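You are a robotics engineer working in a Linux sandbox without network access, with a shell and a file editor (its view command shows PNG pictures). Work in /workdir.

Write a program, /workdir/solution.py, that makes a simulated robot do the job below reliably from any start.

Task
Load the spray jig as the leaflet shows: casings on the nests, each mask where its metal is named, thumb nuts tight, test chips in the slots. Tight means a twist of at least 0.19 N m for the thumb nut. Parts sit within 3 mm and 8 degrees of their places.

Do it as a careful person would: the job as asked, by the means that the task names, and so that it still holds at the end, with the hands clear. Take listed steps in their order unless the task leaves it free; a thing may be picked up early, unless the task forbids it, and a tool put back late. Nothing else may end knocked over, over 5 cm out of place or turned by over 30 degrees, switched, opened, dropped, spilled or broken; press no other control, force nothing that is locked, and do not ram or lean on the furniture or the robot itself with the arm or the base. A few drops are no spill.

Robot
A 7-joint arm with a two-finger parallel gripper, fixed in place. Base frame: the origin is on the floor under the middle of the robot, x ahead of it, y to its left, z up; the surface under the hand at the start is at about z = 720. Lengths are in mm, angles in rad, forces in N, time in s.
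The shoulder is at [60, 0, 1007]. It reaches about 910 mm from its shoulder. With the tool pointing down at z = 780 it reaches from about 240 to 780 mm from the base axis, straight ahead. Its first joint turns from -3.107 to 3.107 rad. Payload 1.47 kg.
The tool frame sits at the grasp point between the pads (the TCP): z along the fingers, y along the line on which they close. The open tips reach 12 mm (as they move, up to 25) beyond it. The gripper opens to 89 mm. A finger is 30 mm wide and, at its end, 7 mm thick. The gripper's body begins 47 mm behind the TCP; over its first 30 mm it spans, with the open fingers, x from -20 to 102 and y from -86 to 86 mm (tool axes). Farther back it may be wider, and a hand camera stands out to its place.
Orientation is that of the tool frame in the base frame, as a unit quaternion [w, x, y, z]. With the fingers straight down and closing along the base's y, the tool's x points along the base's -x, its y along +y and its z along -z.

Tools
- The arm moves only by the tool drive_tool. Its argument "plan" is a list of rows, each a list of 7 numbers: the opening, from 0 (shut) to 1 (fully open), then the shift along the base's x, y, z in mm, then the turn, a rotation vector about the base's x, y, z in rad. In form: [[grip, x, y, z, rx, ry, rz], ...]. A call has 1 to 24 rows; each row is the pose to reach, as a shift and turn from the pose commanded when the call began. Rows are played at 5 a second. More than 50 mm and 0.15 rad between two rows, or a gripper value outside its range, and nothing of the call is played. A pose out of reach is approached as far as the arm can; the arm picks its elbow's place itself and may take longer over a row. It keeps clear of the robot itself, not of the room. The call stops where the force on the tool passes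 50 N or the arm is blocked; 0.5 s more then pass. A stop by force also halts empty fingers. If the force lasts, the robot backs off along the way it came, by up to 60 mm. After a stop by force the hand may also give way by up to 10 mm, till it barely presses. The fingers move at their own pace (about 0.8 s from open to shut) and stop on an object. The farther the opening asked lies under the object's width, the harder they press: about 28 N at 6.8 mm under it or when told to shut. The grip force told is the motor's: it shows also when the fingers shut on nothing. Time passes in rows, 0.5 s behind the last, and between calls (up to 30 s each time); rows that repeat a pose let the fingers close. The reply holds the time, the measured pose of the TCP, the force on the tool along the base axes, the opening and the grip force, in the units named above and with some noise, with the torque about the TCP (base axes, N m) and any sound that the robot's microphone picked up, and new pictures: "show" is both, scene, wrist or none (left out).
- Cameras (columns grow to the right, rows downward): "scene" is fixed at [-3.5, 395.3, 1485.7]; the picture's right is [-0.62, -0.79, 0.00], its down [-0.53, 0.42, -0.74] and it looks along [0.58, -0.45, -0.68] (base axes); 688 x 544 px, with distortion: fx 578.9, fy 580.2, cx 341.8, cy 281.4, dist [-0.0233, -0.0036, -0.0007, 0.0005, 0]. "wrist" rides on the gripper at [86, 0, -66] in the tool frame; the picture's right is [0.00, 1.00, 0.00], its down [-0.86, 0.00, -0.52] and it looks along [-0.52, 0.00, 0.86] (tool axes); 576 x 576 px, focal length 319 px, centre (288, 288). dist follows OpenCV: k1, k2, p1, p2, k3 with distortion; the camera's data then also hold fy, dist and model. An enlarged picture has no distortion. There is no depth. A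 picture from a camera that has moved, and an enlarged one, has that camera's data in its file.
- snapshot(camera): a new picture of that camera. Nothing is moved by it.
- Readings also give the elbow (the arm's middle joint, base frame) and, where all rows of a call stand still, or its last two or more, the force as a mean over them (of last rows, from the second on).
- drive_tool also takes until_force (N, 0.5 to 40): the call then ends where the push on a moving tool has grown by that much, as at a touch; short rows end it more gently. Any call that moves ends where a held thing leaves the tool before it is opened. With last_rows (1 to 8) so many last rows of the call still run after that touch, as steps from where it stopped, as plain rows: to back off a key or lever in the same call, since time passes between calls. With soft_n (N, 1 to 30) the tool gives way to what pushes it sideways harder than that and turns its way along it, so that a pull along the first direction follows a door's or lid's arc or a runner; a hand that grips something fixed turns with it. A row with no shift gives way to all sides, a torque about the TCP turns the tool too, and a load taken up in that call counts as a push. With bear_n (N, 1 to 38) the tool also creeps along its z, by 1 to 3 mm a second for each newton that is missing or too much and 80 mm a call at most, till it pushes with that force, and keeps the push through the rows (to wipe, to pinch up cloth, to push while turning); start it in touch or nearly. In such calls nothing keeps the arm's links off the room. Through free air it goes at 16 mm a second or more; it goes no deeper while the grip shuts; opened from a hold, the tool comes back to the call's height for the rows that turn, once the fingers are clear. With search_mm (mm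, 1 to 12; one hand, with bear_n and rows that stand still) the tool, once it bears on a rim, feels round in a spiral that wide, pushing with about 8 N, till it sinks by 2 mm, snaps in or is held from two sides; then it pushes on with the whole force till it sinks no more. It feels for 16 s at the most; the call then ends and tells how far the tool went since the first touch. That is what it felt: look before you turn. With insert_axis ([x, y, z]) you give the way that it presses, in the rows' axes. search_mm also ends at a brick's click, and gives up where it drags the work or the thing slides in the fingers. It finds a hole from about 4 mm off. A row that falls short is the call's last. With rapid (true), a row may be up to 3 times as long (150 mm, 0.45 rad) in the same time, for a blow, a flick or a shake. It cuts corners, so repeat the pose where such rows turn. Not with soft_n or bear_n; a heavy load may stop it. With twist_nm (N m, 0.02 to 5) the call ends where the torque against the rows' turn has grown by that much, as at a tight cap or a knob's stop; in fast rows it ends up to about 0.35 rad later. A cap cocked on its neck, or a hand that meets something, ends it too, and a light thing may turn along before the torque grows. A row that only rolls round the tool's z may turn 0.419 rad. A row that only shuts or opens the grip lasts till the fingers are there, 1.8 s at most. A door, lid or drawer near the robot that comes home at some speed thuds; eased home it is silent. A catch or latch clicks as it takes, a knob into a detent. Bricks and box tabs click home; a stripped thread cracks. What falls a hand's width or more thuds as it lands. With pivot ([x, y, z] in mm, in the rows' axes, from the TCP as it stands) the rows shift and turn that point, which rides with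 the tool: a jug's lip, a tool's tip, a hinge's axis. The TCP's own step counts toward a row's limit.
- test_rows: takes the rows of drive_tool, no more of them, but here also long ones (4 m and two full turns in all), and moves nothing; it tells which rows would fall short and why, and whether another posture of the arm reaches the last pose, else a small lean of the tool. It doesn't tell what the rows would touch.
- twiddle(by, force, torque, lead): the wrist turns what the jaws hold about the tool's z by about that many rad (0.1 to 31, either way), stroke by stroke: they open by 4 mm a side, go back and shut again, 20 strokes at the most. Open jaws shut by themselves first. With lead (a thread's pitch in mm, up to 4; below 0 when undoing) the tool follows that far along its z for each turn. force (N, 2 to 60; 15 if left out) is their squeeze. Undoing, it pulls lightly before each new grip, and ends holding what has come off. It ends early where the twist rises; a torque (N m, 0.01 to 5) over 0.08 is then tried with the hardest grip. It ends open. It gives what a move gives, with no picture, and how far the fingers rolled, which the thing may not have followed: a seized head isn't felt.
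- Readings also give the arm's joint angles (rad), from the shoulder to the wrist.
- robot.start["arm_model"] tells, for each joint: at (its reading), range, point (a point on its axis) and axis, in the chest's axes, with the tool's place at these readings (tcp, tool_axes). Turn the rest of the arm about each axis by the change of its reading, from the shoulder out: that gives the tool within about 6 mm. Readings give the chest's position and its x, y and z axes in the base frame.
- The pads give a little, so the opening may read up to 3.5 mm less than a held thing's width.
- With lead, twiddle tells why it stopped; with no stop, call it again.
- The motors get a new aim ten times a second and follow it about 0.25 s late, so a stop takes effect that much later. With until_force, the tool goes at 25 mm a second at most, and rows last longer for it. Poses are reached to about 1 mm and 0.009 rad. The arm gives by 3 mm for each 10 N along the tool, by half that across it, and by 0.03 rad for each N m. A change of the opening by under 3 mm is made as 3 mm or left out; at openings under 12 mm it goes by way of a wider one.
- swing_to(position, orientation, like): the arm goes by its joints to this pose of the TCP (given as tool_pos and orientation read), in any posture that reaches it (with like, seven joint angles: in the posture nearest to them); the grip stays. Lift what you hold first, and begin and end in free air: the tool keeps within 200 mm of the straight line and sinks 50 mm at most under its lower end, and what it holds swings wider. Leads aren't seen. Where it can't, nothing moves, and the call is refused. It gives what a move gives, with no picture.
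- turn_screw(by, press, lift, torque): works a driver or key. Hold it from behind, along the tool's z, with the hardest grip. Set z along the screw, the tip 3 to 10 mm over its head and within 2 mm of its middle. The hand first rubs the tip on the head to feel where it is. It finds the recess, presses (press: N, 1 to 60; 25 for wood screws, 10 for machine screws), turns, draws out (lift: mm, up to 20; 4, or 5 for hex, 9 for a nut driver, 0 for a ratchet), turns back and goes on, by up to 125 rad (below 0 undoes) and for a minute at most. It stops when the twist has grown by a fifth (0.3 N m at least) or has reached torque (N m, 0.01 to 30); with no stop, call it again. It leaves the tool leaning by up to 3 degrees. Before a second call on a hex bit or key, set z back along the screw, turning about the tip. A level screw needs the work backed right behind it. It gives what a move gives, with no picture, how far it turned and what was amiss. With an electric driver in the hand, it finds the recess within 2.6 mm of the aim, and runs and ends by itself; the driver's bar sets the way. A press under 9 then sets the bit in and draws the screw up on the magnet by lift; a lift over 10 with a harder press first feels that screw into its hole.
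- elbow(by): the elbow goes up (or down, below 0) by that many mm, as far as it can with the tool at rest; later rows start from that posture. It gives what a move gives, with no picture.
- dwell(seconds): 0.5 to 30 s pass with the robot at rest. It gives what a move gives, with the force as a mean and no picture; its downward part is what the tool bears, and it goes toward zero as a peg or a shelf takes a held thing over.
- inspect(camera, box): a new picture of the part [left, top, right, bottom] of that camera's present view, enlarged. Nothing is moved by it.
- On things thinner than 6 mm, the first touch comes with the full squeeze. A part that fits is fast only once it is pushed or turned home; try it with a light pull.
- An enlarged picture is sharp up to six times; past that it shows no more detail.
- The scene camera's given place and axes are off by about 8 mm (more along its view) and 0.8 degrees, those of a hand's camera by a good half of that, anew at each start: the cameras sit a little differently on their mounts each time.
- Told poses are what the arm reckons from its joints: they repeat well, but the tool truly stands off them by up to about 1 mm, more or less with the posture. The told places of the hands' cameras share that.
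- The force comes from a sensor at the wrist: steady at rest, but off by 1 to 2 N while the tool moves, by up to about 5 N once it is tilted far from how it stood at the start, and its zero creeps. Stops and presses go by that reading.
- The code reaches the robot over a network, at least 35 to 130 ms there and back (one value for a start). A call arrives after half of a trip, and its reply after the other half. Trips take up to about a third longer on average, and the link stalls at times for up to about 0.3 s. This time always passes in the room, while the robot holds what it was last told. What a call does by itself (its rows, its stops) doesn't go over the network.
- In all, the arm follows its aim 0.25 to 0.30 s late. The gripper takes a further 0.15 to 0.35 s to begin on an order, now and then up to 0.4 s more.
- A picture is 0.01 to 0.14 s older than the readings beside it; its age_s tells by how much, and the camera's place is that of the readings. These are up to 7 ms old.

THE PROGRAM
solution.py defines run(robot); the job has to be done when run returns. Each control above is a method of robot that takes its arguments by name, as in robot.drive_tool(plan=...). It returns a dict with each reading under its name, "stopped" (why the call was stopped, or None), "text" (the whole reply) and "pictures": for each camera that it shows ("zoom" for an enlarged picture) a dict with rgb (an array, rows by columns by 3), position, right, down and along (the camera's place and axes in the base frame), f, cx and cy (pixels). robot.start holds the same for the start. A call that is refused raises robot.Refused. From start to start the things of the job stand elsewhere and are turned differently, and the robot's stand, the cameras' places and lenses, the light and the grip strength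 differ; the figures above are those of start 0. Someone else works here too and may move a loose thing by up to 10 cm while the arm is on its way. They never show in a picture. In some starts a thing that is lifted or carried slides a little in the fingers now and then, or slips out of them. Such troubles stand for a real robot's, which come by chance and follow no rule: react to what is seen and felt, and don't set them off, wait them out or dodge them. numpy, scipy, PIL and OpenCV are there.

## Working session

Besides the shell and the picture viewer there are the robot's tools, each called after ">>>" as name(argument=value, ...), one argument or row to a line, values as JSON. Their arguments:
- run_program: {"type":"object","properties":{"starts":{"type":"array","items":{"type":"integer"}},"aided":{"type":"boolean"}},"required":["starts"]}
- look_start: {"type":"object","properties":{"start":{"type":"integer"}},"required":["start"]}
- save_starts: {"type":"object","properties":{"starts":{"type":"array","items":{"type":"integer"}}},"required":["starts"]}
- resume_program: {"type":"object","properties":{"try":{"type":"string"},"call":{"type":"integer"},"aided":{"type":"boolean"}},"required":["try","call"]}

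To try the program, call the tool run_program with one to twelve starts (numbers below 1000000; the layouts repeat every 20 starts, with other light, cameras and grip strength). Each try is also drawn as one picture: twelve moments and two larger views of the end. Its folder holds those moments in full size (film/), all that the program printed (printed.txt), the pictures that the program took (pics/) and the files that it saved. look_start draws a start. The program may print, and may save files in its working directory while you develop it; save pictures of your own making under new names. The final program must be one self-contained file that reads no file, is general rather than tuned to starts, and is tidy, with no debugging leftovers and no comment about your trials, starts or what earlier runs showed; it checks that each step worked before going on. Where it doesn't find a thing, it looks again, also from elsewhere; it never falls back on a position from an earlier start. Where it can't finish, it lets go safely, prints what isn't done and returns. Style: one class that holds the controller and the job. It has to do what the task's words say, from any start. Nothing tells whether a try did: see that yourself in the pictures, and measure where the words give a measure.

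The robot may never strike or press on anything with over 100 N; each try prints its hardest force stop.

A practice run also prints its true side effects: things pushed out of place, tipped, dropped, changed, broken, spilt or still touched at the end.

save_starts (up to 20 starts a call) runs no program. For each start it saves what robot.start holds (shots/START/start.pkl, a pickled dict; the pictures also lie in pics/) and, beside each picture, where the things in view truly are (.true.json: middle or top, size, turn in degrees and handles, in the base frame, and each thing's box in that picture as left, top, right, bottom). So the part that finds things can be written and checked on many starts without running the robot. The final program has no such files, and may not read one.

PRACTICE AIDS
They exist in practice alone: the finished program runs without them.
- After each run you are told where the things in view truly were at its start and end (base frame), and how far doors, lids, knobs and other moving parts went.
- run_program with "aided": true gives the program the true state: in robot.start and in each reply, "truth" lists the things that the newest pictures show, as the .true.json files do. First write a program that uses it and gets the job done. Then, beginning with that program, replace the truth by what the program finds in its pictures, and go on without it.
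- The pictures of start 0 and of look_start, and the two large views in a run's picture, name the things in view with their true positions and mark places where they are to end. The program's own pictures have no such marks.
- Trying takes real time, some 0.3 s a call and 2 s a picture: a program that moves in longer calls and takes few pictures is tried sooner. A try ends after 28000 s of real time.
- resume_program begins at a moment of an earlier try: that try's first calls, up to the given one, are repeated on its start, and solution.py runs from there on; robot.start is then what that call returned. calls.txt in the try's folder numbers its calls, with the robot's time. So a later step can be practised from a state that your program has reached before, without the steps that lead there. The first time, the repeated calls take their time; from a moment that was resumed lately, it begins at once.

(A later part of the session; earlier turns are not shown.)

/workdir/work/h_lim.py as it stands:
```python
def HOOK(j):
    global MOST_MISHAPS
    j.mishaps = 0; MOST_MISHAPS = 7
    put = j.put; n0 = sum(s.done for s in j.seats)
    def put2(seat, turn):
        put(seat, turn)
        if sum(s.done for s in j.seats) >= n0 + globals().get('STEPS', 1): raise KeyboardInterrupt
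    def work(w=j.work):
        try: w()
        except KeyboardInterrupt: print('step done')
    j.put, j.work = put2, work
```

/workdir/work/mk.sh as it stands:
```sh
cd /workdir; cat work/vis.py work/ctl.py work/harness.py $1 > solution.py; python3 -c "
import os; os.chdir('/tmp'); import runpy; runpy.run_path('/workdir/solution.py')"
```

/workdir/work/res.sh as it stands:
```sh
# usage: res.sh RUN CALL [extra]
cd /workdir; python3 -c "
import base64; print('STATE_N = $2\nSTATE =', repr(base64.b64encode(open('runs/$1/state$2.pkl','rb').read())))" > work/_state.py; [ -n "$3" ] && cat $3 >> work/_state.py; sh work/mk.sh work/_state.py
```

```bash
cd /workdir && sed -n 801,1131p work/ctl.py; cat work/harness.py work/h_drop.py
```

```text
        groups[0] += [make_goal(seat, turn) for seat in self.holder_seats
                      if kind is CHIP and not self.part_on(seat) for turn in kind.turns]
        return groups

    def staleness(self, tools):
        """A cost for tool poses in which a grip or a push has been tried before."""
        gaps = (tools[..., None, :, :] - self.tried) / (0.5, 0.5, 0.5, 20)
        return 0.5 * np.exp(-(gaps ** 2).sum(axis=(-2, -1))).sum(axis=-1) ** 2

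    def plan(self, part, seats):
        """The easiest grip on a part that also serves for putting it on a seat, or on the way to one."""
        final = [make_goal(seat, turn, -norm(pose_of(seat)[:2, 3]) / 500)
                 for seat in seats for turn in part.kind.turns]
        groups = [final, *self.stopovers(part)]
        for limit, (rank, goals) in product(PLAN_LIMITS, enumerate(groups)):
            plan = self.best_plan(part, part.pose, goals, limit, sum(groups[:rank], []))
            if plan:
                return plan
        self.push_clear(part)
        self.lose(part, f"the {part.kind.name} had to be pushed clear to be gripped")

    def best_plan(self, part, start, goals, limit, onward=None):
        """The easiest way, costing less than the limit, to take a part from the pose start to one
        of the goals, or None. With onward, there has to be a way from that goal to one of these."""
        holds = holds_on(part.kind, start)
        if not (holds and goals):
            return None
        picks = np.array([tool for _, tool in holds])
        puts = np.array([goal.pose @ inv(start) for goal in goals])[None] @ picks[:, None]
        extras = 0.05 * np.abs(wrapped(heading_of(puts) - heading_of(picks)[:, None]))
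        extras += [goal.cost for goal in goals] + self.staleness(picks)[:, None]
        extras += [[(norm(hold.centre[:2]) / 28) ** 2] for hold, _ in holds]
        screwed = np.array([goal.seat.kind is NUT and goal.seat.base is self.jig for goal in goals])
        extras[screwed & (puts[..., 2, 2] > -np.cos(0.045))] = np.inf
        rolled = np.array([on_its_nose(part.kind, goal.pose) for goal in goals])
        extras[rolled & (np.abs(puts[..., 2, 1]) > 0.12)] = np.inf
        costs = self.strain(picks)[:, None] + self.strain(puts) + extras
        height, exact = self.height_map(2, but=part), self.height_map(0, but=part)
        # A chip may lie flat, and is then taken with the finger tips pressed to the ground.
        gap = -0.8 if part.kind is CHIP else 1.7

        @lru_cache(None)
        def bites_at(pick):
            hold, tool = holds[pick]
            return clear_bites(bites(hold, tool, start), hold.width, ROOM_TO_GRIP, tool, height, gap)

        @lru_cache(None)
        def leads_on(goal):
            # The way on needs cost to spare, as the part will not lie quite as planned.
            return not onward or rolled[goal] or self.best_plan(part, goals[goal].pose, onward, limit - 0.7)

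        best, least = None, limit
        for pick, goal in zip(*np.unravel_index(np.argsort(costs, axis=None), costs.shape)):
            if costs[pick, goal] >= least:
                break
            hold, ends = holds[pick][0], np.array([picks[pick], puts[pick, goal]])
            usable = [bite for bite in bites_at(pick) if not (screwed[goal] and bite.shift[0])]
            for bite in clear_bites(usable, hold.width, ROOM_TO_LET_GO, ends[1], exact, abs(gap))[:1]:
                cost = extras[pick, goal] + bite.cost + self.strain(ends @ pose(bite.shift)).sum()
                if cost < least and leads_on(goal):
                    least = cost
                    best = SimpleNamespace(width=hold.width, centre=hold.centre, goal=goals[goal], cost=cost,
                                           inside=inv(ends[0] @ pose(bite.shift)) @ start)
        return best

    # ------------------------------------------------------------ picking and putting

    def pick(self, part, plan):
        tool = part.pose @ inv(plan.inside)
        back = unit(Z - tool[:3, 1] * tool[2, 1])
        self.opening = plan.width + ROOM_TO_GRIP
        self.travel(nudged(tool, 42 * back))
        self.see_again(part, self.look())
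        tool = part.pose @ inv(plan.inside)
        self.tried = np.append(self.tried, [nudged(tool, apply(part.pose, plan.centre) - tool[:3, 3])], axis=0)
        self.move(nudged(tool, 30 * back))
        self.feel_to(nudged(tool, 5 * back), 5)
        # A flat part is taken with the finger tips down on what it lies on.
        beyond = 4 * lies_flat(part)
        if self.feel_to(nudged(tool, -beyond * back)) > 1.7 * beyond + 2.5:
            self.lose(part, f"the fingers met something beside the {part.kind.name}")
        self.jaws(plan.width - 9)
        if abs(self.reading["opening"] - plan.width + 0.5) > 3:
            self.jaws(plan.width + ROOM_TO_GRIP)
            self.lose(part, f"the fingers did not close on the {part.kind.name}")
        inside = inv(self.tool) @ part.pose
        inside[1, 3] = plan.inside[1, 3]
        self.held = SimpleNamespace(part=part, width=plan.width, centre=plan.centre, inside=inside)
        part.seat = None
        if part.kind is NUT and min(part.pose[2, 2], -tool[2, 2]) > 0.99:
            self.grip_narrowest(plan.width)
        if self.feel_to(nudged(self.aim, 8 * Z), force=9) > 5 and self.reading["stopped"]:
            self.held = None
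            self.lose(part, f"the {part.kind.name} is stuck")

    def grip_narrowest(self, width):
        """A knurl is not quite round, and sits steadiest in the jaws where it is narrowest."""
        height, cloud = self.height_map(2, but=self.held.part), hand_points(width + ROOM_TO_GRIP)
        for _ in range(2):
            turned = nudged(self.aim, turn=0.26 * Z)
            if self.reading["opening"] < width - 1.4 or self.lowest(turned, cloud, height) > turned[2, 3]:
                return
            self.jaws(width + ROOM_TO_GRIP)
            self.move(turned)
            self.jaws(width - 9)

    def plan_push(self, part):
        """Where the shut fingers start, and their shift, to push a part into the open; or None."""
        height, cloud, tip = self.height_map(1, but=part), hand_points(0), reach_of_tips(0)
        centre, points = part.pose[:3, 3], apply(part.pose, part.kind.points)
        body = apply(part.pose, part.kind.body) - centre
        bottom, top = points[:, 2].min(), points[:, 2].max()
        core = centre + (points - centre) * (0.7, 0.7, 1)
        crowded, refuge = self.height_map(part.kind.radius + 15, but=part), self.free_spots(part, 1)[0]
        best, least = None, np.inf
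        for angle in heading_of(self.jig.pose) + np.arange(16) * np.pi / 8:
            way, side, steps = towards(angle), towards(angle + np.pi / 2), np.arange(20, 130, 5)
            crowding = np.abs(crowded(centre + steps[:, None] * way) - self.level)
            length = steps[np.argmin(crowding + steps / 20)]
            snag = max((height(core + step * way) - bottom).max() for step in range(10, length, 5))
            toll = max(snag, 0) / 2 + crowding.min() / 10 + (length + norm(centre + length * way - refuge)) / 100
            for turn, aside in product(range(4), range(-30, 31, 3)):
                half_length, half_width = (7, 15) if turn % 2 else (15, 7)
                met = body[np.abs(body @ side - aside) < half_width - 2]
                if not len(met) or toll + abs(aside) / 8 > least:
                    continue
                behind = half_length + 5 - (met @ way).min()
                tool = hand_pose(centre - behind * way + aside * side, angle + turn * np.pi / 2, 0)
                z = max(self.lowest(nudged(tool, step * way), cloud, height) for step in range(0, length + 6, 5))
                tool[2, 3] = max(z + 1.5, bottom + 1 + tip)
                bite = top - tool[2, 3] + tip
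                cost = toll + self.strain(tool) + self.strain(nudged(tool, length * way)) + abs(aside) / 8
                cost += max(6 - bite, 0) + 20 * (bite < 0.5) + 3 * self.staleness(tool)
                if cost < least:
                    best, least = (tool, (length + 5) * way), cost
        return best

    def push_clear(self, part):
        """Move a part that cannot be gripped where it lies."""
        push = self.plan_push(part)
        if not push:
            return
        tool, shift = push
        self.tried = np.append(self.tried, [tool], axis=0)
        self.opening = 0.0
        self.travel(nudged(tool, 40 * Z))
        self.feel_to(nudged(tool, 5 * Z), 5)
        self.feel_to(nudged(tool, -5 * lies_flat(part) * Z))
        start = self.tool
        self.feel_to(nudged(self.aim, shift), 4, force=8)
        # It is sought part of the way along, as it may have been left behind.
        part.pose = nudged(part.pose, 0.65 * (self.tool - start)[:3, 3])
        self.move(nudged(self.aim, Z - 3 * unit(shift)))

    def see_again(self, part, view):
        """Measure a part from close by, and notice if it or one beside it has been moved."""
        kind = CHIP_HEAD if part.seat and part.kind is CHIP else part.kind
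        guesses = [nudged(part.pose, turn=yaw * Z) for yaw in (0, -0.12, 0.12)]
        _, guess = scan(view, kind, guesses, 4)[0]
        # Only a large part's size tells its distance.
        spread = (3, 3, kind.radius > 40, 0, 0, 0.1)
        fits = [refine([view], kind, start, spread, 2) for start in (part.pose, guess)]
        found, score = max(fits, key=lambda entry: entry[1])
        if score < (0.5 if part.inspected or part.seat else part.kind.sure - 0.06):
            self.lose(part, f"the {part.kind.name} is not as it was")
        if not (part.inspected or part.seat) and self.mishaps:
            turned = refine([view], kind, found @ TURNED_OVER, spread, 2)
            better = evidence([view], kind, *turned) > evidence([view], kind, found, score)
            if (kind is NUT and score < 0.87) or (better and turned[1] > 0.85):
                self.lose(part, f"the {part.kind.name} may be upside down")
        part.pose = found
        for other in self.parts:
            inside = sample(view.clear, project(view, apply(other.pose, other.kind.points))[None], cv2.BORDER_CONSTANT)
            if not other.seat and other is not part and inside.all() and scan(view, other.kind, [other.pose], 4)[0][0] < 0.3:
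                self.lose(other, f"a {other.kind.name} has been moved")

    def put(self, seat, turn):
        """Carry the held part to a seat, lower it in by feel, let go and see that it sits."""
        held, part = self.held, self.held.part
        self.carry(pose_of(seat) @ turn @ inv(held.inside))
        hover, correction = self.aim, np.zeros(3)
        for offset in SEARCH_PATTERN:
            seen = self.see_in_hand()
            if seat.base:
                self.follow(seat.base, self.look())
            tool = pose_of(seat) @ turn @ inv(held.inside)
            tool = nudged(tool, apply(pose(correction, heading_of(tool) * Z), (*offset, 0)))
            if seat.base and not (seen and self.can_seat(seat, tool)):
                raise RuntimeError(f"the {part.kind.name} has shifted in the fingers")
            self.move(nudged(tool, max(hover[2, 3] - tool[2, 3], seat.depth + 6) * Z), 12)
            if self.lower_in(seat, tool) or not seat.base:
                break
            if part.kind is CHIP:
                # The camera errs most along its line of sight. Where the rim was met tells how much.
                sight = (self.tool @ self.mount - pose_of(seat))[:3, 3]
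                early = np.clip(self.tool[2, 3] - tool[2, 3] - seat.depth, -0.5, 3)
                correction = (correction + early * sight * (1, 1, 0) / sight[2]) / 2
            self.move(nudged(self.aim, (hover[2, 3] - self.aim[2, 3]) * Z), 8)
        else:
            raise RuntimeError(f"the {part.kind.name} does not go into its place")
        if on_its_nose(part.kind, pose_of(seat)):
            self.roll_over()
        part.pose, part.seat, part.inspected = pose_of(seat) @ turn, seat if seat.base else None, False
        self.held, seat.done = None, part.kind is not NUT
        if part.kind is NUT and part.seat:
            self.screw_down(part)
            return
        self.let_go(held.width)
        if not part.seat:
            self.lose(part, f"the {part.kind.name} was set down to be gripped anew")
        if not self.sits(part, self.look()):
            self.lose(part, f"the {part.kind.name} does not sit right")

    def can_seat(self, seat, tool):
        """Whether the hand fits in, with the part as it now lies in the fingers."""
        held = self.held
        lowest = self.lowest(tool, hand_points(held.width + 2), self.height_map(0, but=held.part))
        return np.isfinite(self.strain(tool)) and lowest < tool[2, 3] + 0.25 * seat.depth

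    def lower_in(self, seat, tool):
        """Lower the held part by feel. Tells whether it went all the way into its seat."""
        home = tool[2, 3] + max(0.25 * seat.depth, 2.5)
        self.feel_to(nudged(tool, (seat.depth + 3) * Z), 5)
        self.feel_to(nudged(tool, -2.5 * Z), 0.7 if seat.kind is NUT else 1.5)
        if home < self.tool[2, 3] < tool[2, 3] + seat.depth - 1.5:
            self.drive([self.aim] * 8, soft_n=1, bear_n=8)
            self.drive([self.aim] * 4, bear_n=2.5)
        if self.tool[2, 3] > home:
            return False
        return seat.kind is not NUT or not seat.base or self.catch_thread(pose_of(seat))

    def roll_over(self):
        """Right a casing that was picked up upside down and now stands on its nose. Pressed on
        the mat and drawn towards its open side, it pivots between the pads."""
        self.jaws(self.held.width - 4)
        start, placed = self.aim, self.tool @ self.held.inside
        pivot = pose(apply(placed, self.held.centre))
        way, upright = -unit(placed[:3, 2] * (1, 1, 0)), np.cross(start[:3, 2], -Z)
        rows = []
        for share in np.linspace(-0.2, 1, 18).clip(0):
            sink = 4 + 20 * max(share - 0.6, 0)
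            rows.append(nudged(pivot, 40 * share * way - sink * Z, share * upright) @ inv(pivot) @ start)
        self.drive(rows)

    def let_go(self, width):
        self.jaws(max(self.opening, width + ROOM_TO_LET_GO))
        self.move(nudged(self.aim, 45 * unit(Z - self.aim[:3, 1] * self.aim[2, 1])), 15)

    def set_aside(self):
        """Set the held part down on a free spot, as nearly upright as the hand can manage."""
        held, part = self.held, self.held.part
        part.pose = self.tool @ held.inside
        height, cloud = self.height_map(2, but=part), hand_points(held.width + ROOM_TO_LET_GO)
        as_it_is = nudged(self.tool, (self.free_spots(part, 1)[0] - part.pose[:3, 3]) * (1, 1, 0))
        options = [(30.0, as_it_is)]
        for rank, goals in enumerate(self.stopovers(part)):
            for goal in goals:
                tool = goal.pose @ inv(held.inside)
                if np.isfinite(self.strain(tool)) and not (goal.seat.base or on_its_nose(part.kind, goal.pose)):
                    fall = max(self.lowest(tool, cloud, height) - tool[2, 3], 0)
                    options.append((fall + self.strain(tool) + goal.cost + 8 * rank, tool))
        _, tool = min(options, key=lambda option: option[0])
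        try:
            self.carry(tool)
        except RuntimeError:
            # If the arm cannot get there, the part is lowered where it is.
            if not self.held:
                raise
        fall = apply(self.tool @ held.inside, part.kind.points)[:, 2].min() - self.level
        self.feel_to(nudged(self.aim, -(fall + MAT_THICKNESS + 4) * Z))
        part.pose = self.tool @ held.inside
        self.parts = [other for other in self.parts if other is not part]
        self.held, self.astray = None, part
        self.let_go(held.width)

    # ------------------------------------------------------------ the thumb nuts

    def catch_thread(self, stud):
        """Press the nut on its stud and start it. A light pull tells whether it has caught."""
        self.drive([self.aim] * 5, soft_n=1, bear_n=4)
        self.drive([stud @ pose(turn=-angle * Z) @ inv(stud) @ self.aim for angle in np.arange(1, 9) / 10],
                   soft_n=1, bear_n=4)
        caught = self.feel_to(nudged(self.aim, 5 * Z), 0.6, force=8) > 3
        if not caught:
            self.move(stud @ pose(turn=0.8 * Z) @ inv(stud) @ self.aim)
        return caught

    def screw_down(self, part):
        """Run a nut down its stud and tighten it."""
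        height = pose_of(part.seat)[2, 3] - THREAD_RUN + reach_of_tips(NUT_WIDTH)
        tool = hand_pose((*part.pose[:2, 3], height), self.bearing(part.pose), 0)
        self.jaws(NUT_WIDTH + ROOM_TO_GRIP)
        if norm((self.tool - tool)[:2, 3]) > 15 or self.tool[2, 3] > height + 20:
            self.travel(nudged(tool, 30 * Z))
            self.feel_to(tool, 4)
            if self.reading["stopped"]:
                self.lose(part, "the fingers met something beside the thumb nut")
        twists = list(FINAL_TWISTS)
        for _ in range(4 + len(twists)):
            self.move(hand_pose(tool[:3, 3], heading_of(self.aim), 0), 5)
            self.reading = self.robot.twiddle(by=25, torque=0.15, lead=1.0)
            self.aim, self.opening = self.tool, self.reading["opening"]
            if self.opening < NUT_WIDTH - 5 or not twists:
                break
            if self.reading["stopped"]:
                self.move(nudged(tool, (self.aim - tool)[:3, 3] * (1, 1, 0)), 5)
                if self.tighten(twists.pop(0)):
                    self.let_go(NUT_WIDTH)
                    part.pose = nudged(pose_of(part.seat), -THREAD_RUN * Z)
                    part.seat.done = self.sits(part, self.look())
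                    break
        if not part.seat.done:
            self.lose(part, "the thumb nut did not screw down")

    def tighten(self, twist):
        """Turn the nut on slowly with the hardest grip. Tells whether it resisted with this
        twist twice, each time from a fresh grip."""
        for _ in range(2):
            self.jaws(0)
            gripped = abs(self.reading["opening"] - NUT_WIDTH) < 4
            if gripped:
                self.drive([nudged(self.aim, turn=-0.04 * row * Z) for row in range(1, 21)], twist_nm=twist)
            resisted = gripped and "torque" in (self.reading["stopped"] or "")
            self.jaws(NUT_WIDTH + ROOM_TO_GRIP)
            if not resisted:
                return False
        return True


def run(robot):
    JigLoader(robot).run()


# ======== DEV HARNESS
import pickle, time, traceback, sys, os
np.set_printoptions(precision=2, suppress=True, linewidth=200)
_LOG = open('log.txt', 'w'); _META = []
def _pp(T): return np.r_[T[:3, 3], np.degrees(Rotation.from_matrix(T[:3, :3]).as_euler('xyz'))].round(1)
def _log(*a): _LOG.write(' '.join(str(x) for x in a) + '\n'); _LOG.flush()
_print = print
def print(*a):
    _log('##', *a)
    if not (globals().get('QUIET') and str(a[0]).startswith('Trying')): _print(*a)
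_FITS = []
_refine = refine
def refine(views, kind, start, spread, reach=2.5, axes=None):
    r = _refine(views, kind, start, spread, reach, axes); _FITS.append((kind.name, start, r[0], r[1], [getattr(v, 'n', None) for v in views])); return r
_EV = []; _EP = []; _evidence = evidence
def evidence(views, kind, placed, score): _EV.append(float(score)); _EP.append(placed); return _evidence(views, kind, placed, score)
def _wrap(name, after):
    f = getattr(JigLoader, name)
    def g(self, *a, **k):
        n = len(_FITS); before = self.held.inside.copy() if self.held else None
        try: r = f(self, *a, **k)
        except Exception as e:
            if not isinstance(e, (RuntimeError, KeyboardInterrupt, _R.Refused)) and not getattr(e, 'logged', 0): _log(traceback.format_exc()); _print(traceback.format_exc()[-300:]); e.logged = 1
            if name == 'see_again': _log('  see_again failed', [round(x[3], 2) for x in _FITS[n:]])
            raise
        msg = after(self, a, r, _FITS[n:], before)
        if msg is not None: _log(f'{self.reading["clock"]:.0f}/{_R.n} {name}', *msg)
        return r
    setattr(JigLoader, name, g)
def _d(a, b): return np.r_[(b - a)[:3, 3], np.degrees(turn_of(b @ inv(a)))].round(2)
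def _sc(F): return np.array([x[3] for x in F])
_wrap('drive', lambda s, a, r, F, b: None if r or s.reading['stopped'] else ('SHORT', _d(a[0][-1], s.tool), s.reading['joint angles'], s.reading['contact_force'], s.reading['text'][:160].replace('\n', ' | ')))
_wrap('check_jig', lambda s, a, r, F, b: (s.reading['joint angles'],))

_wrap('catch_thread', lambda s, a, r, F, b: (r, _d(a[0], s.tool), s.reading['contact_force']))
_wrap('push_clear', lambda s, a, r, F, b: (_pp(a[0].pose), _pp(s.tool)))
_wrap('calibrate', lambda s, a, r, F, b: (r, s.jig and _pp(s.jig.pose), _pp(s.mount), [x.kind.name[:3] for x in s.seats if 'mask' in x.kind.name]))
_wrap('take_stock', lambda s, a, r, F, b: (*['%s:%.0f,%.0f,%.0f' % (p.kind.name[:3], *_pp(p.pose)[[0, 1, 5]]) for p in s.parts if not s.is_loaded(p)], _sc(F[:20])))
_wrap('plan', lambda s, a, r, F, b: (a[0].kind.name, _pp(a[0].pose), '->', _pp(r.goal.pose), 'c %.1f' % r.cost, r.width, r.centre, 'in', r.inside[:3, 3].round(1), 'head/lean', [(round(float(heading_of(T)), 2), round(float(np.arcsin(T[2, 0])), 2)) for T in (a[0].pose @ inv(r.inside), r.goal.pose @ inv(r.inside))]))
_wrap('see_again', lambda s, a, r, F, b: (_d(F[0][1], a[0].pose), _sc(F)))
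_wrap('pick', lambda s, a, r, F, b: ('op', s.reading['opening'], s.reading['gripper_force'], 'err', _d(a[1].inside, s.held.inside)))
_wrap('see_in_hand', lambda s, a, r, F, b: (_d(b, s.held.inside), _sc(F)))
_wrap('follow', lambda s, a, r, F, b: (_d(F[0][1], a[0].pose), _sc(F)[[0, _sc(F).argmax()]]))
_wrap('sits', lambda s, a, r, F, b: (r, _d(F[0][1], F[0][2]), _sc(F)))
_wrap('feel_to', lambda s, a, r, F, b: (_d(a[0], s.tool)[:3], s.reading['contact_force']) if s.reading['stopped'] else None)
_wrap('identify', lambda s, a, r, F, b: (a[1].name, a[2].round(), None if r is None else _pp(r), np.array(sorted({round(x, 2) for x in _EV[-29:]})[::-1][:6])))
_wrap('lower_in', lambda s, a, r, F, b: (r, _d(a[1], s.tool)[:3], s.reading['contact_force']))
_wrap('laid_to_rest', lambda s, a, r, F, b: (_pp(r), _sc(F)))
_wrap('search_near', lambda s, a, r, F, b: (a[0].name, r, r and (_pp(s.parts[-1].pose), s.parts[-1].seat is not None)))
_wrap('tighten', lambda s, a, r, F, b: (r, _pp(s.tool), s.reading['opening']))
_wrap('roll_over', lambda s, a, r, F, b: (_pp(s.tool), s.reading['contact_force'], s.reading['opening'], s.reading['joint angles']))
_wrap('set_aside', lambda s, a, r, F, b: (_pp(s.astray.pose),))
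def _look(s, a, r, F, b):
    r.n = _R.n; _META.append(dict(n=_R.n, tool=s.tool, camera=r.camera, f=r.f, centre=r.centre, opening=s.reading['opening'], zoom=bool(a), parts=[(p.kind.name, p.pose) for p in s.parts], jig=s.jig and s.jig.pose))
_wrap('look', _look)
class _Robot:
    def __init__(s, r): s.r = r; s.n = 0; s.q = None; s.start = r.start; s.Refused = r.Refused
    def __getattr__(s, name):
        def call(**k):
            try: r = getattr(s.r, name)(**k)
            except s.Refused as e: _log('REFUSED', name, s.q, e); raise
            s.n += 1
            if name == 'swing_to': _log(f'{r["clock"]:.0f}/{s.n} swing', s.q, '->', r['joint angles'])
            s.q = r.get('joint angles')
            if name == 'twiddle': _log(f'{r["clock"]:.0f}/{s.n} twiddle', r['tool_pos'], r.get('fingers rolled'), r.get('strokes'), r['contact_force'], 'q7', r['joint angles'][6], 'op', r['opening'], r['stopped'])
            elif 'twist_nm' in k: _log('  twist', k['twist_nm'], r['opening'], r['gripper_force'], r['ft_torque'][2], (r['stopped'] or '')[:70])
            elif r.get('stopped') and 'until_force' not in k: _log('STOP', r['tool_pos'], r['contact_force'], r['stopped'])
            if 'sound' in r and r['sound']: _log('sound', r['sound'])
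            return r
        return call
_KINDS = {k.name: k for k in (CASING, *MASKS, NUT, CHIP, HOLDER, JIG)}
class _P(pickle.Pickler):
    def persistent_id(s, o): return next((n for n, k in _KINDS.items() if k is o), None)
class _U(pickle.Unpickler):
    def persistent_load(s, n): return _KINDS[n]
def _saving(name):
    f = getattr(JigLoader, name)
    def g(self, *a):
        _P(open(f'state{_R.n}.pkl', 'wb')).dump({k: v for k, v in vars(self).items() if k not in ('robot', 'reading', 'bare') and not callable(v)}); _log('@', _R.n, name)
        return f(self, *a)
    setattr(JigLoader, name, g)
_saving('transfer'); _saving('recover')
def run(robot):
    global _R
    _R = _Robot(robot); t = time.process_time()
    if 'STATE' in globals():
        import io, base64
        j = JigLoader.__new__(JigLoader); vars(j).update(_U(io.BytesIO(base64.b64decode(STATE))).load()); j.bare = []; j.tried = vars(j).get('tried', np.zeros((0, 4, 4))); j.robot = _R; _R.n = STATE_N; j.reading = robot.start
        _R.start = _R.drive_tool(plan=[[min(j.opening / 89, 1), 0, 0, 0, 0, 0, 0]], show='wrist'); j.reading = _R.start; j.find_mat = j.find_jig = lambda: None
        def once(): del j.take_stock
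        j.take_stock = once
    else: j = JigLoader(_R)
    if 'HOOK' in globals(): HOOK(j)
    j.run(); _log('cpu', round(time.process_time() - t))
    pickle.dump((_META, _FITS), open('meta.pkl', 'wb'))
# forced drops; scenario by start position
_SCN = {271.5: 'casing', 431.0: 'mask', 436.1: 'nut', 460.1: 'chip', 454.8: 'casing', 499.0: 'mask', 396.1: 'nut', 361.6: 'chip', 462.2: 'casing', 424.0: 'mask', 425.8: 'nut', 445.9: 'chip',
        406.9: 'casing', 321.6: 'mask', 442.1: 'nut', 428.4: 'chip', 282.4: 'casing', 443.7: 'mask', 406.8: 'nut', 452.4: 'chip'}
_POS = {271.5: -268, 431.0: -169, 436.1: -296, 460.1: 53, 454.8: -86, 499.0: -190, 396.1: -252, 361.6: 150, 462.2: -25, 424.0: 324, 425.8: -196, 445.9: 124, 406.9: 346, 321.6: 274, 442.1: 175, 428.4: 182, 282.4: -289, 443.7: -132, 406.8: -346, 452.4: 97}
SEED = 1
def HOOK(j):
    global MOST_MISHAPS
    MOST_MISHAPS = globals().get("LIMIT", 13)
    p = j.robot.start['tool_pos']; key = min(_SCN, key=lambda k: abs(k - p[0]) + abs(_POS[k] - p[1])); what = globals().get('WHAT') or _SCN[key]
    rng = np.random.default_rng(int(abs(p[0] * 10) + abs(p[1] * 1000)) + SEED); _log('SCENARIO', what)
    keep = {'casing': ('casing',), 'mask': ('casing', 'mask'), 'nut': ('mask', 'nut'), 'chip': ('mask', 'chip')}[what]
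    left = [globals().get('DROPS') or {'casing': 6, 'mask': 4, 'nut': 4, 'chip': 4}[what]]; lay, put = j.lay_out_seats, j.put; last = [None]
    def lay2(view):
        lay(view)
        for s in j.seats: s.done = not s.kind.name.endswith(keep)
    def put2(seat, turn):
        part = j.held.part
        n_open = len(j.open_seats(what))
        if part.kind.name.endswith(what) and seat.base is j.jig and left[0] and (last[0] != n_open or left[0] >= n_open):
            left[0] -= 1; last[0] = n_open
            spot = j.jig.pose[:3, 3] + (rng.uniform(-90, 70), rng.uniform(-150, 150), 0)
            wild = rng.random() < 0.5
            tool = hand_pose(spot + 150 * Z, heading_of(j.aim) * 0.3 + rng.uniform(-0.5, 0.5), rng.uniform(-0.1, 1.0) if wild else rng.uniform(0, 0.2))
            if not np.isfinite(j.strain(tool)): tool = hand_pose(spot + 150 * Z, 0, 0.3)
            j.move(nudged(j.aim, (800 + 50 - j.aim[2, 3]) * Z), 12); j.move(nudged(tool, (860 - tool[2, 3]) * Z), 28)
            pts = part.kind.points; cloud = np.vstack([hand_points(j.held.width + 30), apply(j.held.inside, lattice(pts.min(0), pts.max(0), 9))])
            z = j.lowest(j.aim, cloud, j.height_map(45, but=part)) + 10
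            j.move(nudged(j.aim, (z - j.aim[2, 3]) * Z), 12)
            way = towards(rng.uniform(0, 6.28)); inside = j.held.inside; w = j.held.width; j.held = None
            part.pose = nudged(j.tool @ inside, 15 * way); j.opening = min(w + 30, 89)
            j.drive([nudged(j.aim, way * s) for s in (5, 15, 30, 40, 40)])
            _log('FORCED', part.kind.name, _pp(part.pose)); j.lose(part, 'forced drop')
        put(seat, turn)
    def screw(part):
        j.let_go(NUT_WIDTH); part.seat.done = True
    j.lay_out_seats, j.put, j.screw_down = lay2, put2, screw
```

```bash
cd /workdir && ls runs | tail -20; ls runs/037_start125/*.pkl | tr '\n' ' '; sh work/res.sh 037_start125 654 work/h_lim.py
```

```text
031_start116
032_start116
033_start116
033_start117
033_start119
033_start120
034_start121
034_start122
034_start123
034_start124
035_start121
035_start123
035_start125
036_start123
037_start123
037_start125
037_start126
037_start127
038_start125
039_start123
runs/037_start125/meta.pkl runs/037_start125/state111.pkl runs/037_start125/state137.pkl runs/037_start125/state148.pkl runs/037_start125/state157.pkl runs/037_start125/state161.pkl runs/037_start125/state219.pkl runs/037_start125/state224.pkl runs/037_start125/state233.pkl runs/037_start125/state238.pkl runs/037_start125/state249.pkl runs/037_start125/state268.pkl runs/037_start125/state279.pkl runs/037_start125/state285.pkl runs/037_start125/state298.pkl runs/037_start125/state310.pkl runs/037_start125/state321.pkl runs/037_start125/state325.pkl runs/037_start125/state33.pkl runs/037_start125/state443.pkl runs/037_start125/state445.pkl runs/037_start125/state456.pkl runs/037_start125/state458.pkl runs/037_start125/state501.pkl runs/037_start125/state509.pkl runs/037_start125/state52.pkl runs/037_start125/state520.pkl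 runs/037_start125/state524.pkl runs/037_start125/state533.pkl runs/037_start125/state537.pkl runs/037_start125/state546.pkl runs/037_start125/state550.pkl runs/037_start125/state559.pkl runs/037_start125/state563.pkl runs/037_start125/state572.pkl runs/037_start125/state576.pkl runs/037_start125/state585.pkl runs/037_start125/state589.pkl runs/037_start125/state598.pkl runs/037_start125/state603.pkl runs/037_start125/state612.pkl runs/037_start125/state617.pkl runs/037_start125/state626.pkl runs/037_start125/state631.pkl runs/037_start125/state640.pkl runs/037_start125/state645.pkl runs/037_start125/state654.pkl runs/037_start125/state70.pkl runs/037_start125/state89.pkl 
```

>>> resume_program(
  try="037_start125",
  call=654,
)

```text
start 125: the program ran to its end; ended at 1697 s after 171 calls; force stops 0; side effects: none; picture: runs/040_start125/film.png
truly, at the start (base frame, mm): white casing middle [725.0, 290.0, 735.0], turned -82.0 degrees; white casing middle [725.0, 220.0, 735.0], turned -100.0 degrees; white casing middle [655.0, 290.0, 735.0], turned -87.0 degrees; white casing middle [655.0, 220.0, 735.0], turned 82.0 degrees; white casing middle [585.0, 290.0, 735.0], turned 95.0 degrees; white casing middle [585.0, 220.0, 735.0], turned 86.0 degrees; brass spray mask middle [665.0, -402.0, 739.0], turned -88.0 degrees; steel spray mask middle [665.0, -487.0, 739.0], turned -92.0 degrees; copper spray mask middle [665.0, -317.0, 739.0], turned -89.0 degrees; test chip middle [510.0, 280.0, 751.0], turned -90.0 degrees; test chip middle [510.0, 230.0, 751.0], turned -90.0 degrees; thumb nut middle [540.0, -315.0, 736.0], turned -90.0 degrees; thumb nut middle [540.0, -377.0, 736.0], turned -90.0 degrees; thumb nut middle [540.0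, -439.0, 736.0], turned -90.0 degrees; spray jig board middle [625.0, -95.0, 733.0], turned -90.0 degrees; spray jig middle [625.0, -105.0, 747.0], turned -90.0 degrees
truly, at the end (base frame, mm): white casing middle [725.0, 290.0, 735.0], turned -82.0 degrees; white casing middle [725.0, 220.0, 735.0], turned -100.0 degrees; white casing middle [655.0, 290.0, 735.0], turned -87.0 degrees; white casing middle [655.0, 220.0, 735.0], turned 82.0 degrees; white casing middle [585.0, 290.0, 735.0], turned 95.0 degrees; white casing middle [585.0, 220.0, 735.0], turned 86.0 degrees; brass spray mask middle [631.0, -20.0, 749.0], turned -90.0 degrees; steel spray mask middle [630.0, -104.0, 749.0], turned -90.0 degrees; copper spray mask middle [631.0, -189.0, 749.0], turned -90.0 degrees; test chip middle [630.0, -242.0, 760.0], turned -180.0 degrees; test chip middle [630.0, 32.0, 760.0], turned -180.0 degrees; thumb nut middle [540.0, -315.0, 736.0], turned -90.0 degrees; thumb nut middle [540.0, -377.0, 736.0], turned -90.0 degrees; thumb nut middle [540.0, -439.0, 736.0], turned -90.0 degrees; spray jig middle [625.0, -105.0, 747.0], turned -90.0 degrees; spray jig board middle [625.0, -95.0, 733.0], turned -90.0 degrees
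Trying again: the test chip had to be pushed clear to be gripped
Trying again: the fingers did not close on the test chip
Trying again: the test chip does not sit right
step done
The jig is loaded.
```

```bash
cd /workdir; cut -c1-200 runs/040_start125/log.txt | head -70; sh work/res.sh 037_start123 281 work/h_lim.py
```

```text
@ 655 transfer
1480/659 feel_to [-0.01  0.05  4.44] [0.2, 0.7, 0.3]
1486/661 push_clear [ 593.5 -277.3  741.8  -90.     0.    89.5] [ 563.4 -274.9  767.2 -179.8    0.    -0.1]
## Trying again: the test chip had to be pushed clear to be gripped
@ 661 recover
1501/670 follow [ 0.01  0.01 -0.06  0.    0.    0.03] [0.9 0.9]
1501/670 identify test chip [ 593. -277.  740.] [ 594.3 -261.4  740.5 -112.2   -6.4  157. ] [ 0.98 -1.34 -1.35 -1.38 -1.56]
1501/670 laid_to_rest [ 594.3 -261.4  740.5 -112.2   -6.4  157. ] []
1501/670 search_near test chip True (array([ 594.3, -261.4,  740.5, -112.2,   -6.4,  157. ]), False)
@ 670 transfer
1501/670 plan test chip [ 594.3 -261.4  740.5 -112.2   -6.4  157. ] -> [ 495.2 -244.7  731.1  -90.     0.  -180. ] c 2.5 24 [ 0.  0. 12.] in [-9. -0. 25.] head/lean [(-1.97, -0.4), (-1.57, -0.01)]
1512/673 see_again [-0.56  0.93  0.   -0.    0.   -0.21] [0.91 0.91]
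## Trying again: the fingers did not close on the test chip
@ 678 recover
1535/687 follow [ 0.55 -0.32  0.17  0.    0.   -0.12] [0.87 0.87]
1535/687 identify test chip [ 594. -260.  740.] [ 594.1 -261.9  741.1   67.9   -6.4  155. ] [ 0.93  0.92 -0.31]
1535/687 laid_to_rest [ 594.1 -261.9  741.1   67.9   -6.4  155. ] []
1535/687 search_near test chip True (array([ 594.1, -261.9,  741.1,   67.9,   -6.4,  155. ]), False)
@ 687 transfer
1535/687 plan test chip [ 594.1 -261.9  741.1   67.9   -6.4  155. ] -> [633.7  29.3 762.4   0.    0.   -0.3] c 4.5 24 [ 0.  0. 12.] in [ 1.7  0.  30.1] head/lean [(1.14, -0.16), (-1.58, 1.03)]
1544/689 see_again [ 0.55  1.23  0.    0.   -0.   -0.25] [0.86 0.86]
1552/694 pick op 24.0 27.6 err [ 0.09  0.    0.36 -0.13  0.03  0.01]
1562/699 see_in_hand [-0.07  0.22  0.7   1.76 -1.31 -0.12] [0.99 0.88 0.52 0.87 0.84]
1562/700 follow [-0.16  0.54 -0.55  0.    0.    0.7 ] [0.67 0.69]
1566/703 feel_to [-0.46 -0.05 16.16] [0.5, 0.3, 0.0]
1566/703 lower_in False [-0.46 -0.05 13.66] [0.5, 0.3, 0.0]
1567/705 see_in_hand [-0.32  0.07  0.44  0.1   0.02 -0.04] [0.99 0.52 0.53 0.52 0.22]
1567/706 follow [-1.08  1.33 -0.76  0.    0.   -0.07] [0.71 0.73]
1571/709 feel_to [ 0.29  0.02 17.52] [0.6, 0.0, 0.9]
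1571/709 lower_in False [ 0.29  0.02 15.02] [0.6, 0.0, 0.9]
1572/711 see_in_hand [ 0.36 -0.07 -0.44  0.09  0.1   0.06] [1.   0.53 0.55 0.56 0.56]
1572/712 follow [ 0.18  2.1  -0.89  0.    0.    0.01] [0.77 0.82]
1576/715 feel_to [-0.13  0.22 18.99] [0.5, 0.3, 0.7]
1576/715 lower_in False [-0.13  0.22 16.49] [0.5, 0.3, 0.7]
1577/717 see_in_hand [ 0.13  0.01 -0.16 -0.03  0.04 -0.04] [1.   0.53 0.53 0.56 0.49]
1577/718 follow [ 0.1  -0.3  -0.28  0.    0.    0.02] [0.82 0.82]
1580/721 feel_to [ 0.48  0.18 19.25] [0.4, 0.4, 1.1]
1580/721 lower_in False [ 0.48  0.18 16.75] [0.4, 0.4, 1.1]
1581/723 see_in_hand [-0.41  0.07  0.51 -0.06 -0.07 -0.03] [0.99 0.58 0.55 0.58 0.59]
1581/724 follow [-0.24  0.45 -0.17  0.    0.   -0.05] [0.8  0.85]
1585/727 feel_to [-0.06 -0.33 18.75] [0.7, 0.5, 0.8]
1585/727 lower_in False [-0.06 -0.33 16.25] [0.7, 0.5, 0.8]
1586/729 see_in_hand [ 0.33 -0.04 -0.4   0.02  0.07 -0.01] [0.99 0.56 0.52 0.51 0.58]
1586/730 follow [-0.05  0.17 -0.09  0.    0.   -0.04] [0.79 0.85]
1589/733 feel_to [-0.18  0.23 19.29] [0.6, 0.6, 1.1]
1589/733 lower_in False [-0.18  0.23 16.79] [0.6, 0.6, 1.1]
1590/735 see_in_hand [ 0.12 -0.04 -0.15  0.12  0.04  0.09] [1.   0.53 0.55 0.54 0.54]
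1590/736 follow [ 0.11 -0.53  0.15  0.    0.    0.04] [0.8  0.86]
1594/739 feel_to [-0.03  0.26 19.51] [0.4, 0.2, 1.0]
1594/739 lower_in False [-0.03  0.26 17.01] [0.4, 0.2, 1.0]
1595/741 see_in_hand [ 0.14 -0.01 -0.18 -0.08  0.03 -0.05] [1.   0.55 0.54 0.55 0.44]
1595/742 follow [ 0.13 -0.11 -0.54  0.    0.   -0.02] [0.79 0.79]
1598/745 feel_to [-0.07 -0.16 20.34] [0.6, 0.3, 1.1]
1598/745 lower_in False [-0.07 -0.16 17.84] [0.6, 0.3, 1.1]
1600/747 see_in_hand [ 0.06 -0.01 -0.07 -0.03  0.03 -0.04] [1.   0.59 0.55 0.54 0.52]
1600/748 follow [-0.16  0.48  0.48  0.    0.   -0.06] [0.84 0.85]
1605/751 feel_to [ 0.06 -0.65  5.94] [0.8, -0.5, 1.2]
1608/753 lower_in True [-0.54 -1.85  3.34] [2.0, 2.6, 2.1]
1611/756 sits False [ 0.33  1.78  0.02 11.73 -2.3   0.19] [0.89]
## Trying again: the test chip does not sit right
@ 756 recover
1620/761 swing [1.197, 1.302, -1.459, 1.361, 0.241, 1.452, 1.543] -> [-0.145, -0.033, -0.066, 2.183, 0.096, 0.7, -0.274]
1630/767 follow [ 1.35 -2.95  0.62  0.    0.   -0.09] [0.83 0.85]
1630/767 search_near test chip True (array([631.8,  30.9, 760.5,   1.5,  -0.6,  -0.3]), True)
1632/769 follow [-0.57 -1.26  1.22  0.    0.   -0.32] [0.88 0.89]
1632/769 sits True [ 0.33  0.71  0.46 -0.56 -0.25 -0.01] [0.97]
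1632/769 sits True [-0.89  0.6   0.45  0.36 -0.65 -0.06] [0.99]
1632/769 sits True [ 0.02 -0.45  1.11  0.62 -0.23  0.02] [0.98]
1632/769 sits True [ 0.39 -1.22  0.19 -4.61 -0.5  -0.45] [0.99]
1632/769 check_jig [-0.433, 0.052, 0.23, 2.454, 0.4, 0.211, -0.583]
```

>>> resume_program(
  try="037_start123",
  call=281,
)

```text
start 123: the program ran to its end; ended at 682 s after 87 calls; force stops 0; side effects: none; picture: runs/041_start123/film.png
truly, at the start (base frame, mm): white casing middle [725.0, 290.0, 735.0], turned -82.0 degrees; white casing middle [725.0, 220.0, 735.0], turned -100.0 degrees; white casing middle [655.0, 290.0, 735.0], turned -87.0 degrees; white casing middle [655.0, 220.0, 735.0], turned 82.0 degrees; white casing middle [585.0, 290.0, 735.0], turned 95.0 degrees; white casing middle [585.0, 220.0, 735.0], turned 86.0 degrees; brass spray mask middle [665.0, -402.0, 739.0], turned -88.0 degrees; steel spray mask middle [665.0, -487.0, 739.0], turned -92.0 degrees; copper spray mask middle [665.0, -317.0, 739.0], turned -89.0 degrees; test chip middle [510.0, 280.0, 751.0], turned -90.0 degrees; test chip middle [510.0, 230.0, 751.0], turned -90.0 degrees; thumb nut middle [540.0, -315.0, 736.0], turned -90.0 degrees; thumb nut middle [540.0, -377.0, 736.0], turned -90.0 degrees; thumb nut middle [540.0, -439.0, 736.0], turned -90.0 degrees; spray jig board middle [625.0, -95.0, 733.0], turned -90.0 degrees; spray jig middle [625.0, -105.0, 747.0], turned -90.0 degrees
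truly, at the end (base frame, mm): white casing middle [725.0, 290.0, 735.0], turned -82.0 degrees; white casing middle [725.0, 220.0, 735.0], turned -100.0 degrees; white casing middle [655.0, 290.0, 735.0], turned -87.0 degrees; white casing middle [655.0, 220.0, 735.0], turned 82.0 degrees; white casing middle [585.0, 290.0, 735.0], turned 95.0 degrees; white casing middle [585.0, 220.0, 735.0], turned 86.0 degrees; brass spray mask middle [630.0, -21.0, 749.0], turned -90.0 degrees; steel spray mask middle [630.0, -105.0, 749.0], turned -90.0 degrees; copper spray mask middle [630.0, -191.0, 749.0], turned -90.0 degrees; test chip middle [630.0, 31.0, 760.0], turned 0.0 degrees; test chip middle [630.0, -242.0, 760.0], turned 180.0 degrees; thumb nut middle [540.0, -315.0, 736.0], turned -90.0 degrees; thumb nut middle [540.0, -377.0, 736.0], turned -90.0 degrees; thumb nut middle [540.0, -439.0, 736.0], turned -90.0 degrees; spray jig middle [625.0, -105.0, 747.0], turned -90.0 degrees; spray jig board middle [625.0, -95.0, 733.0], turned -90.0 degrees
Trying again: the test chip had to be pushed clear to be gripped
Trying again: the test chip was set down to be gripped anew
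Trying again: the test chip does not sit right
The jig is loaded.
```

```bash
cd /workdir; cut -c1-200 runs/041_start123/log.txt | head -70
```

```text
@ 282 transfer
559/289 push_clear [ 550.5 -154.1  748.3  -90.5  -54.3  -89.8] [ 554.1 -148.3  764.4  180.     0.    -0.1]
## Trying again: the test chip had to be pushed clear to be gripped
@ 289 recover
575/298 follow [-0.27  0.29 -0.19  0.    0.    0.1 ] [0.83 0.84]
575/298 identify test chip [ 550. -154.  737.] [ 581.5 -150.9  739.2   89.7   -1.2  -88.9] [ 0.96  0.95  0.94  0.93  0.02 -0.14]
575/298 laid_to_rest [ 581.6 -150.7  738.2   90.    -0.   -88.9] [0.94 0.96]
575/298 search_near test chip True (array([ 581.6, -150.7,  738.2,   90. ,   -0. ,  -88.9]), False)
@ 298 transfer
575/298 plan test chip [ 581.6 -150.7  738.2   90.    -0.   -88.9] -> [ 495.2 -238.7  728.    90.     0.   -60. ] c 1.3 24 [ 0.  0. 12.] in [24.  -0.  24.9] head/lean [(0.02, -0.0), (0.52, 0.0)]
583/301 see_again [-0.37 -0.15  0.    0.    0.    0.39] [0.99 0.99]
587/304 feel_to [-0.12  0.39  2.68] [0.4, 0.2, 0.8]
590/306 pick op 24.5 24.7 err [ 0.05  0.   -0.77  0.   -0.11  0.03]
599/314 see_in_hand [-0.01 -0.51  0.23  0.26  0.6  -2.11] [1.   1.   1.   1.   1.   0.99]
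603/317 feel_to [-0.05 -0.16  2.74] [-0.1, -0.1, 0.9]
603/317 lower_in True [-0.05 -0.16  0.24] [-0.1, -0.1, 0.9]
## Trying again: the test chip was set down to be gripped anew
@ 319 recover
621/328 follow [-0.31  0.13  0.24  0.    0.    0.07] [0.5  0.51]
621/328 identify test chip [ 495. -239.  737.] [ 496.2 -238.7  729.2  -89.1    0.3  -60.4] [1.   0.99]
621/328 laid_to_rest [ 496.  -238.5  728.   -90.     0.   -60.3] [0.98 1.  ]
621/328 search_near test chip True (array([ 496. , -238.5,  728. ,  -90. ,    0. ,  -60.3]), False)
627/330 follow [ 0.62 -0.25 -0.59  0.    0.    0.01] [0.91 0.92]
627/330 sits True [ 0.09 -0.48  0.15 -0.98  0.05 -0.06] [0.98]
627/330 sits True [ 0.37 -0.69  0.68  0.84 -0.04 -0.09] [0.98]
627/330 sits True [-0.07 -0.02  0.61  0.11  0.36  0.27] [1.]
627/330 sits True [-0.53  1.05  0.4   7.28  0.42 -0.07] [0.99]
627/330 check_jig [-0.555, 0.033, 0.356, 2.484, 0.398, 0.197, -0.576]
@ 330 transfer
627/330 plan test chip [ 496.  -238.5  728.   -90.     0.   -60.3] -> [629.3  32.2 758.2 180.    0.    0.1] c 4.3 24 [  0.   0. -12.] in [-7.7  0.  38.1] head/lean [(0.52, 1.2), (1.57, -0.37)]
631/333 see_again [ 0.86  0.62  0.   -0.   -0.    0.08] [1. 1.]
635/336 feel_to [0.31 0.17 5.16] [0.0, 0.2, 0.9]
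639/338 pick op 24.1 23.2 err [-1.4   0.    0.2   0.12 -0.02 -0.11]
651/346 see_in_hand [ 1.99 -0.73 -0.83  1.28 -3.67 -0.03] [1.   0.74 0.73 1.   1.  ]
651/347 follow [-0.2  -1.72  0.28  0.    0.   -0.13] [0.66 0.66]
656/350 feel_to [0.45 1.25 3.36] [0.4, 1.1, 0.6]
656/350 lower_in True [0.45 1.25 0.86] [0.4, 1.1, 0.6]
659/353 sits False [ 1.04 -3.5   0.65 -2.21 -1.22  0.72] [0.49]
## Trying again: the test chip does not sit right
@ 353 recover
677/363 follow [0.59 1.27 0.11 0.   0.   0.24] [0.91 0.91]
677/363 search_near test chip True (array([629.7,  29.8, 759.2,   1.3,   0.7,  -0.3]), True)
679/365 follow [-0.16  0.18 -0.05  0.    0.   -0.24] [0.91 0.92]
679/365 sits True [ 0.12 -0.52  0.17 -0.94  0.11 -0.11] [0.99]
679/365 sits True [ 0.33 -0.69  0.66  0.89  0.01 -0.02] [0.98]
679/365 sits True [-0.03 -0.09  0.72 -0.12  0.53  0.27] [1.]
679/365 sits True [-0.35  0.98  0.39  7.22  0.24  0.01] [0.98]
679/365 sits True [-0.4  -0.02  0.19  0.59 -0.92  0.14] [0.98]
679/365 check_jig [-0.206, 0.035, 0.007, 2.477, 0.447, 0.204, -0.616]
## The jig is loaded.
cpu 10
```

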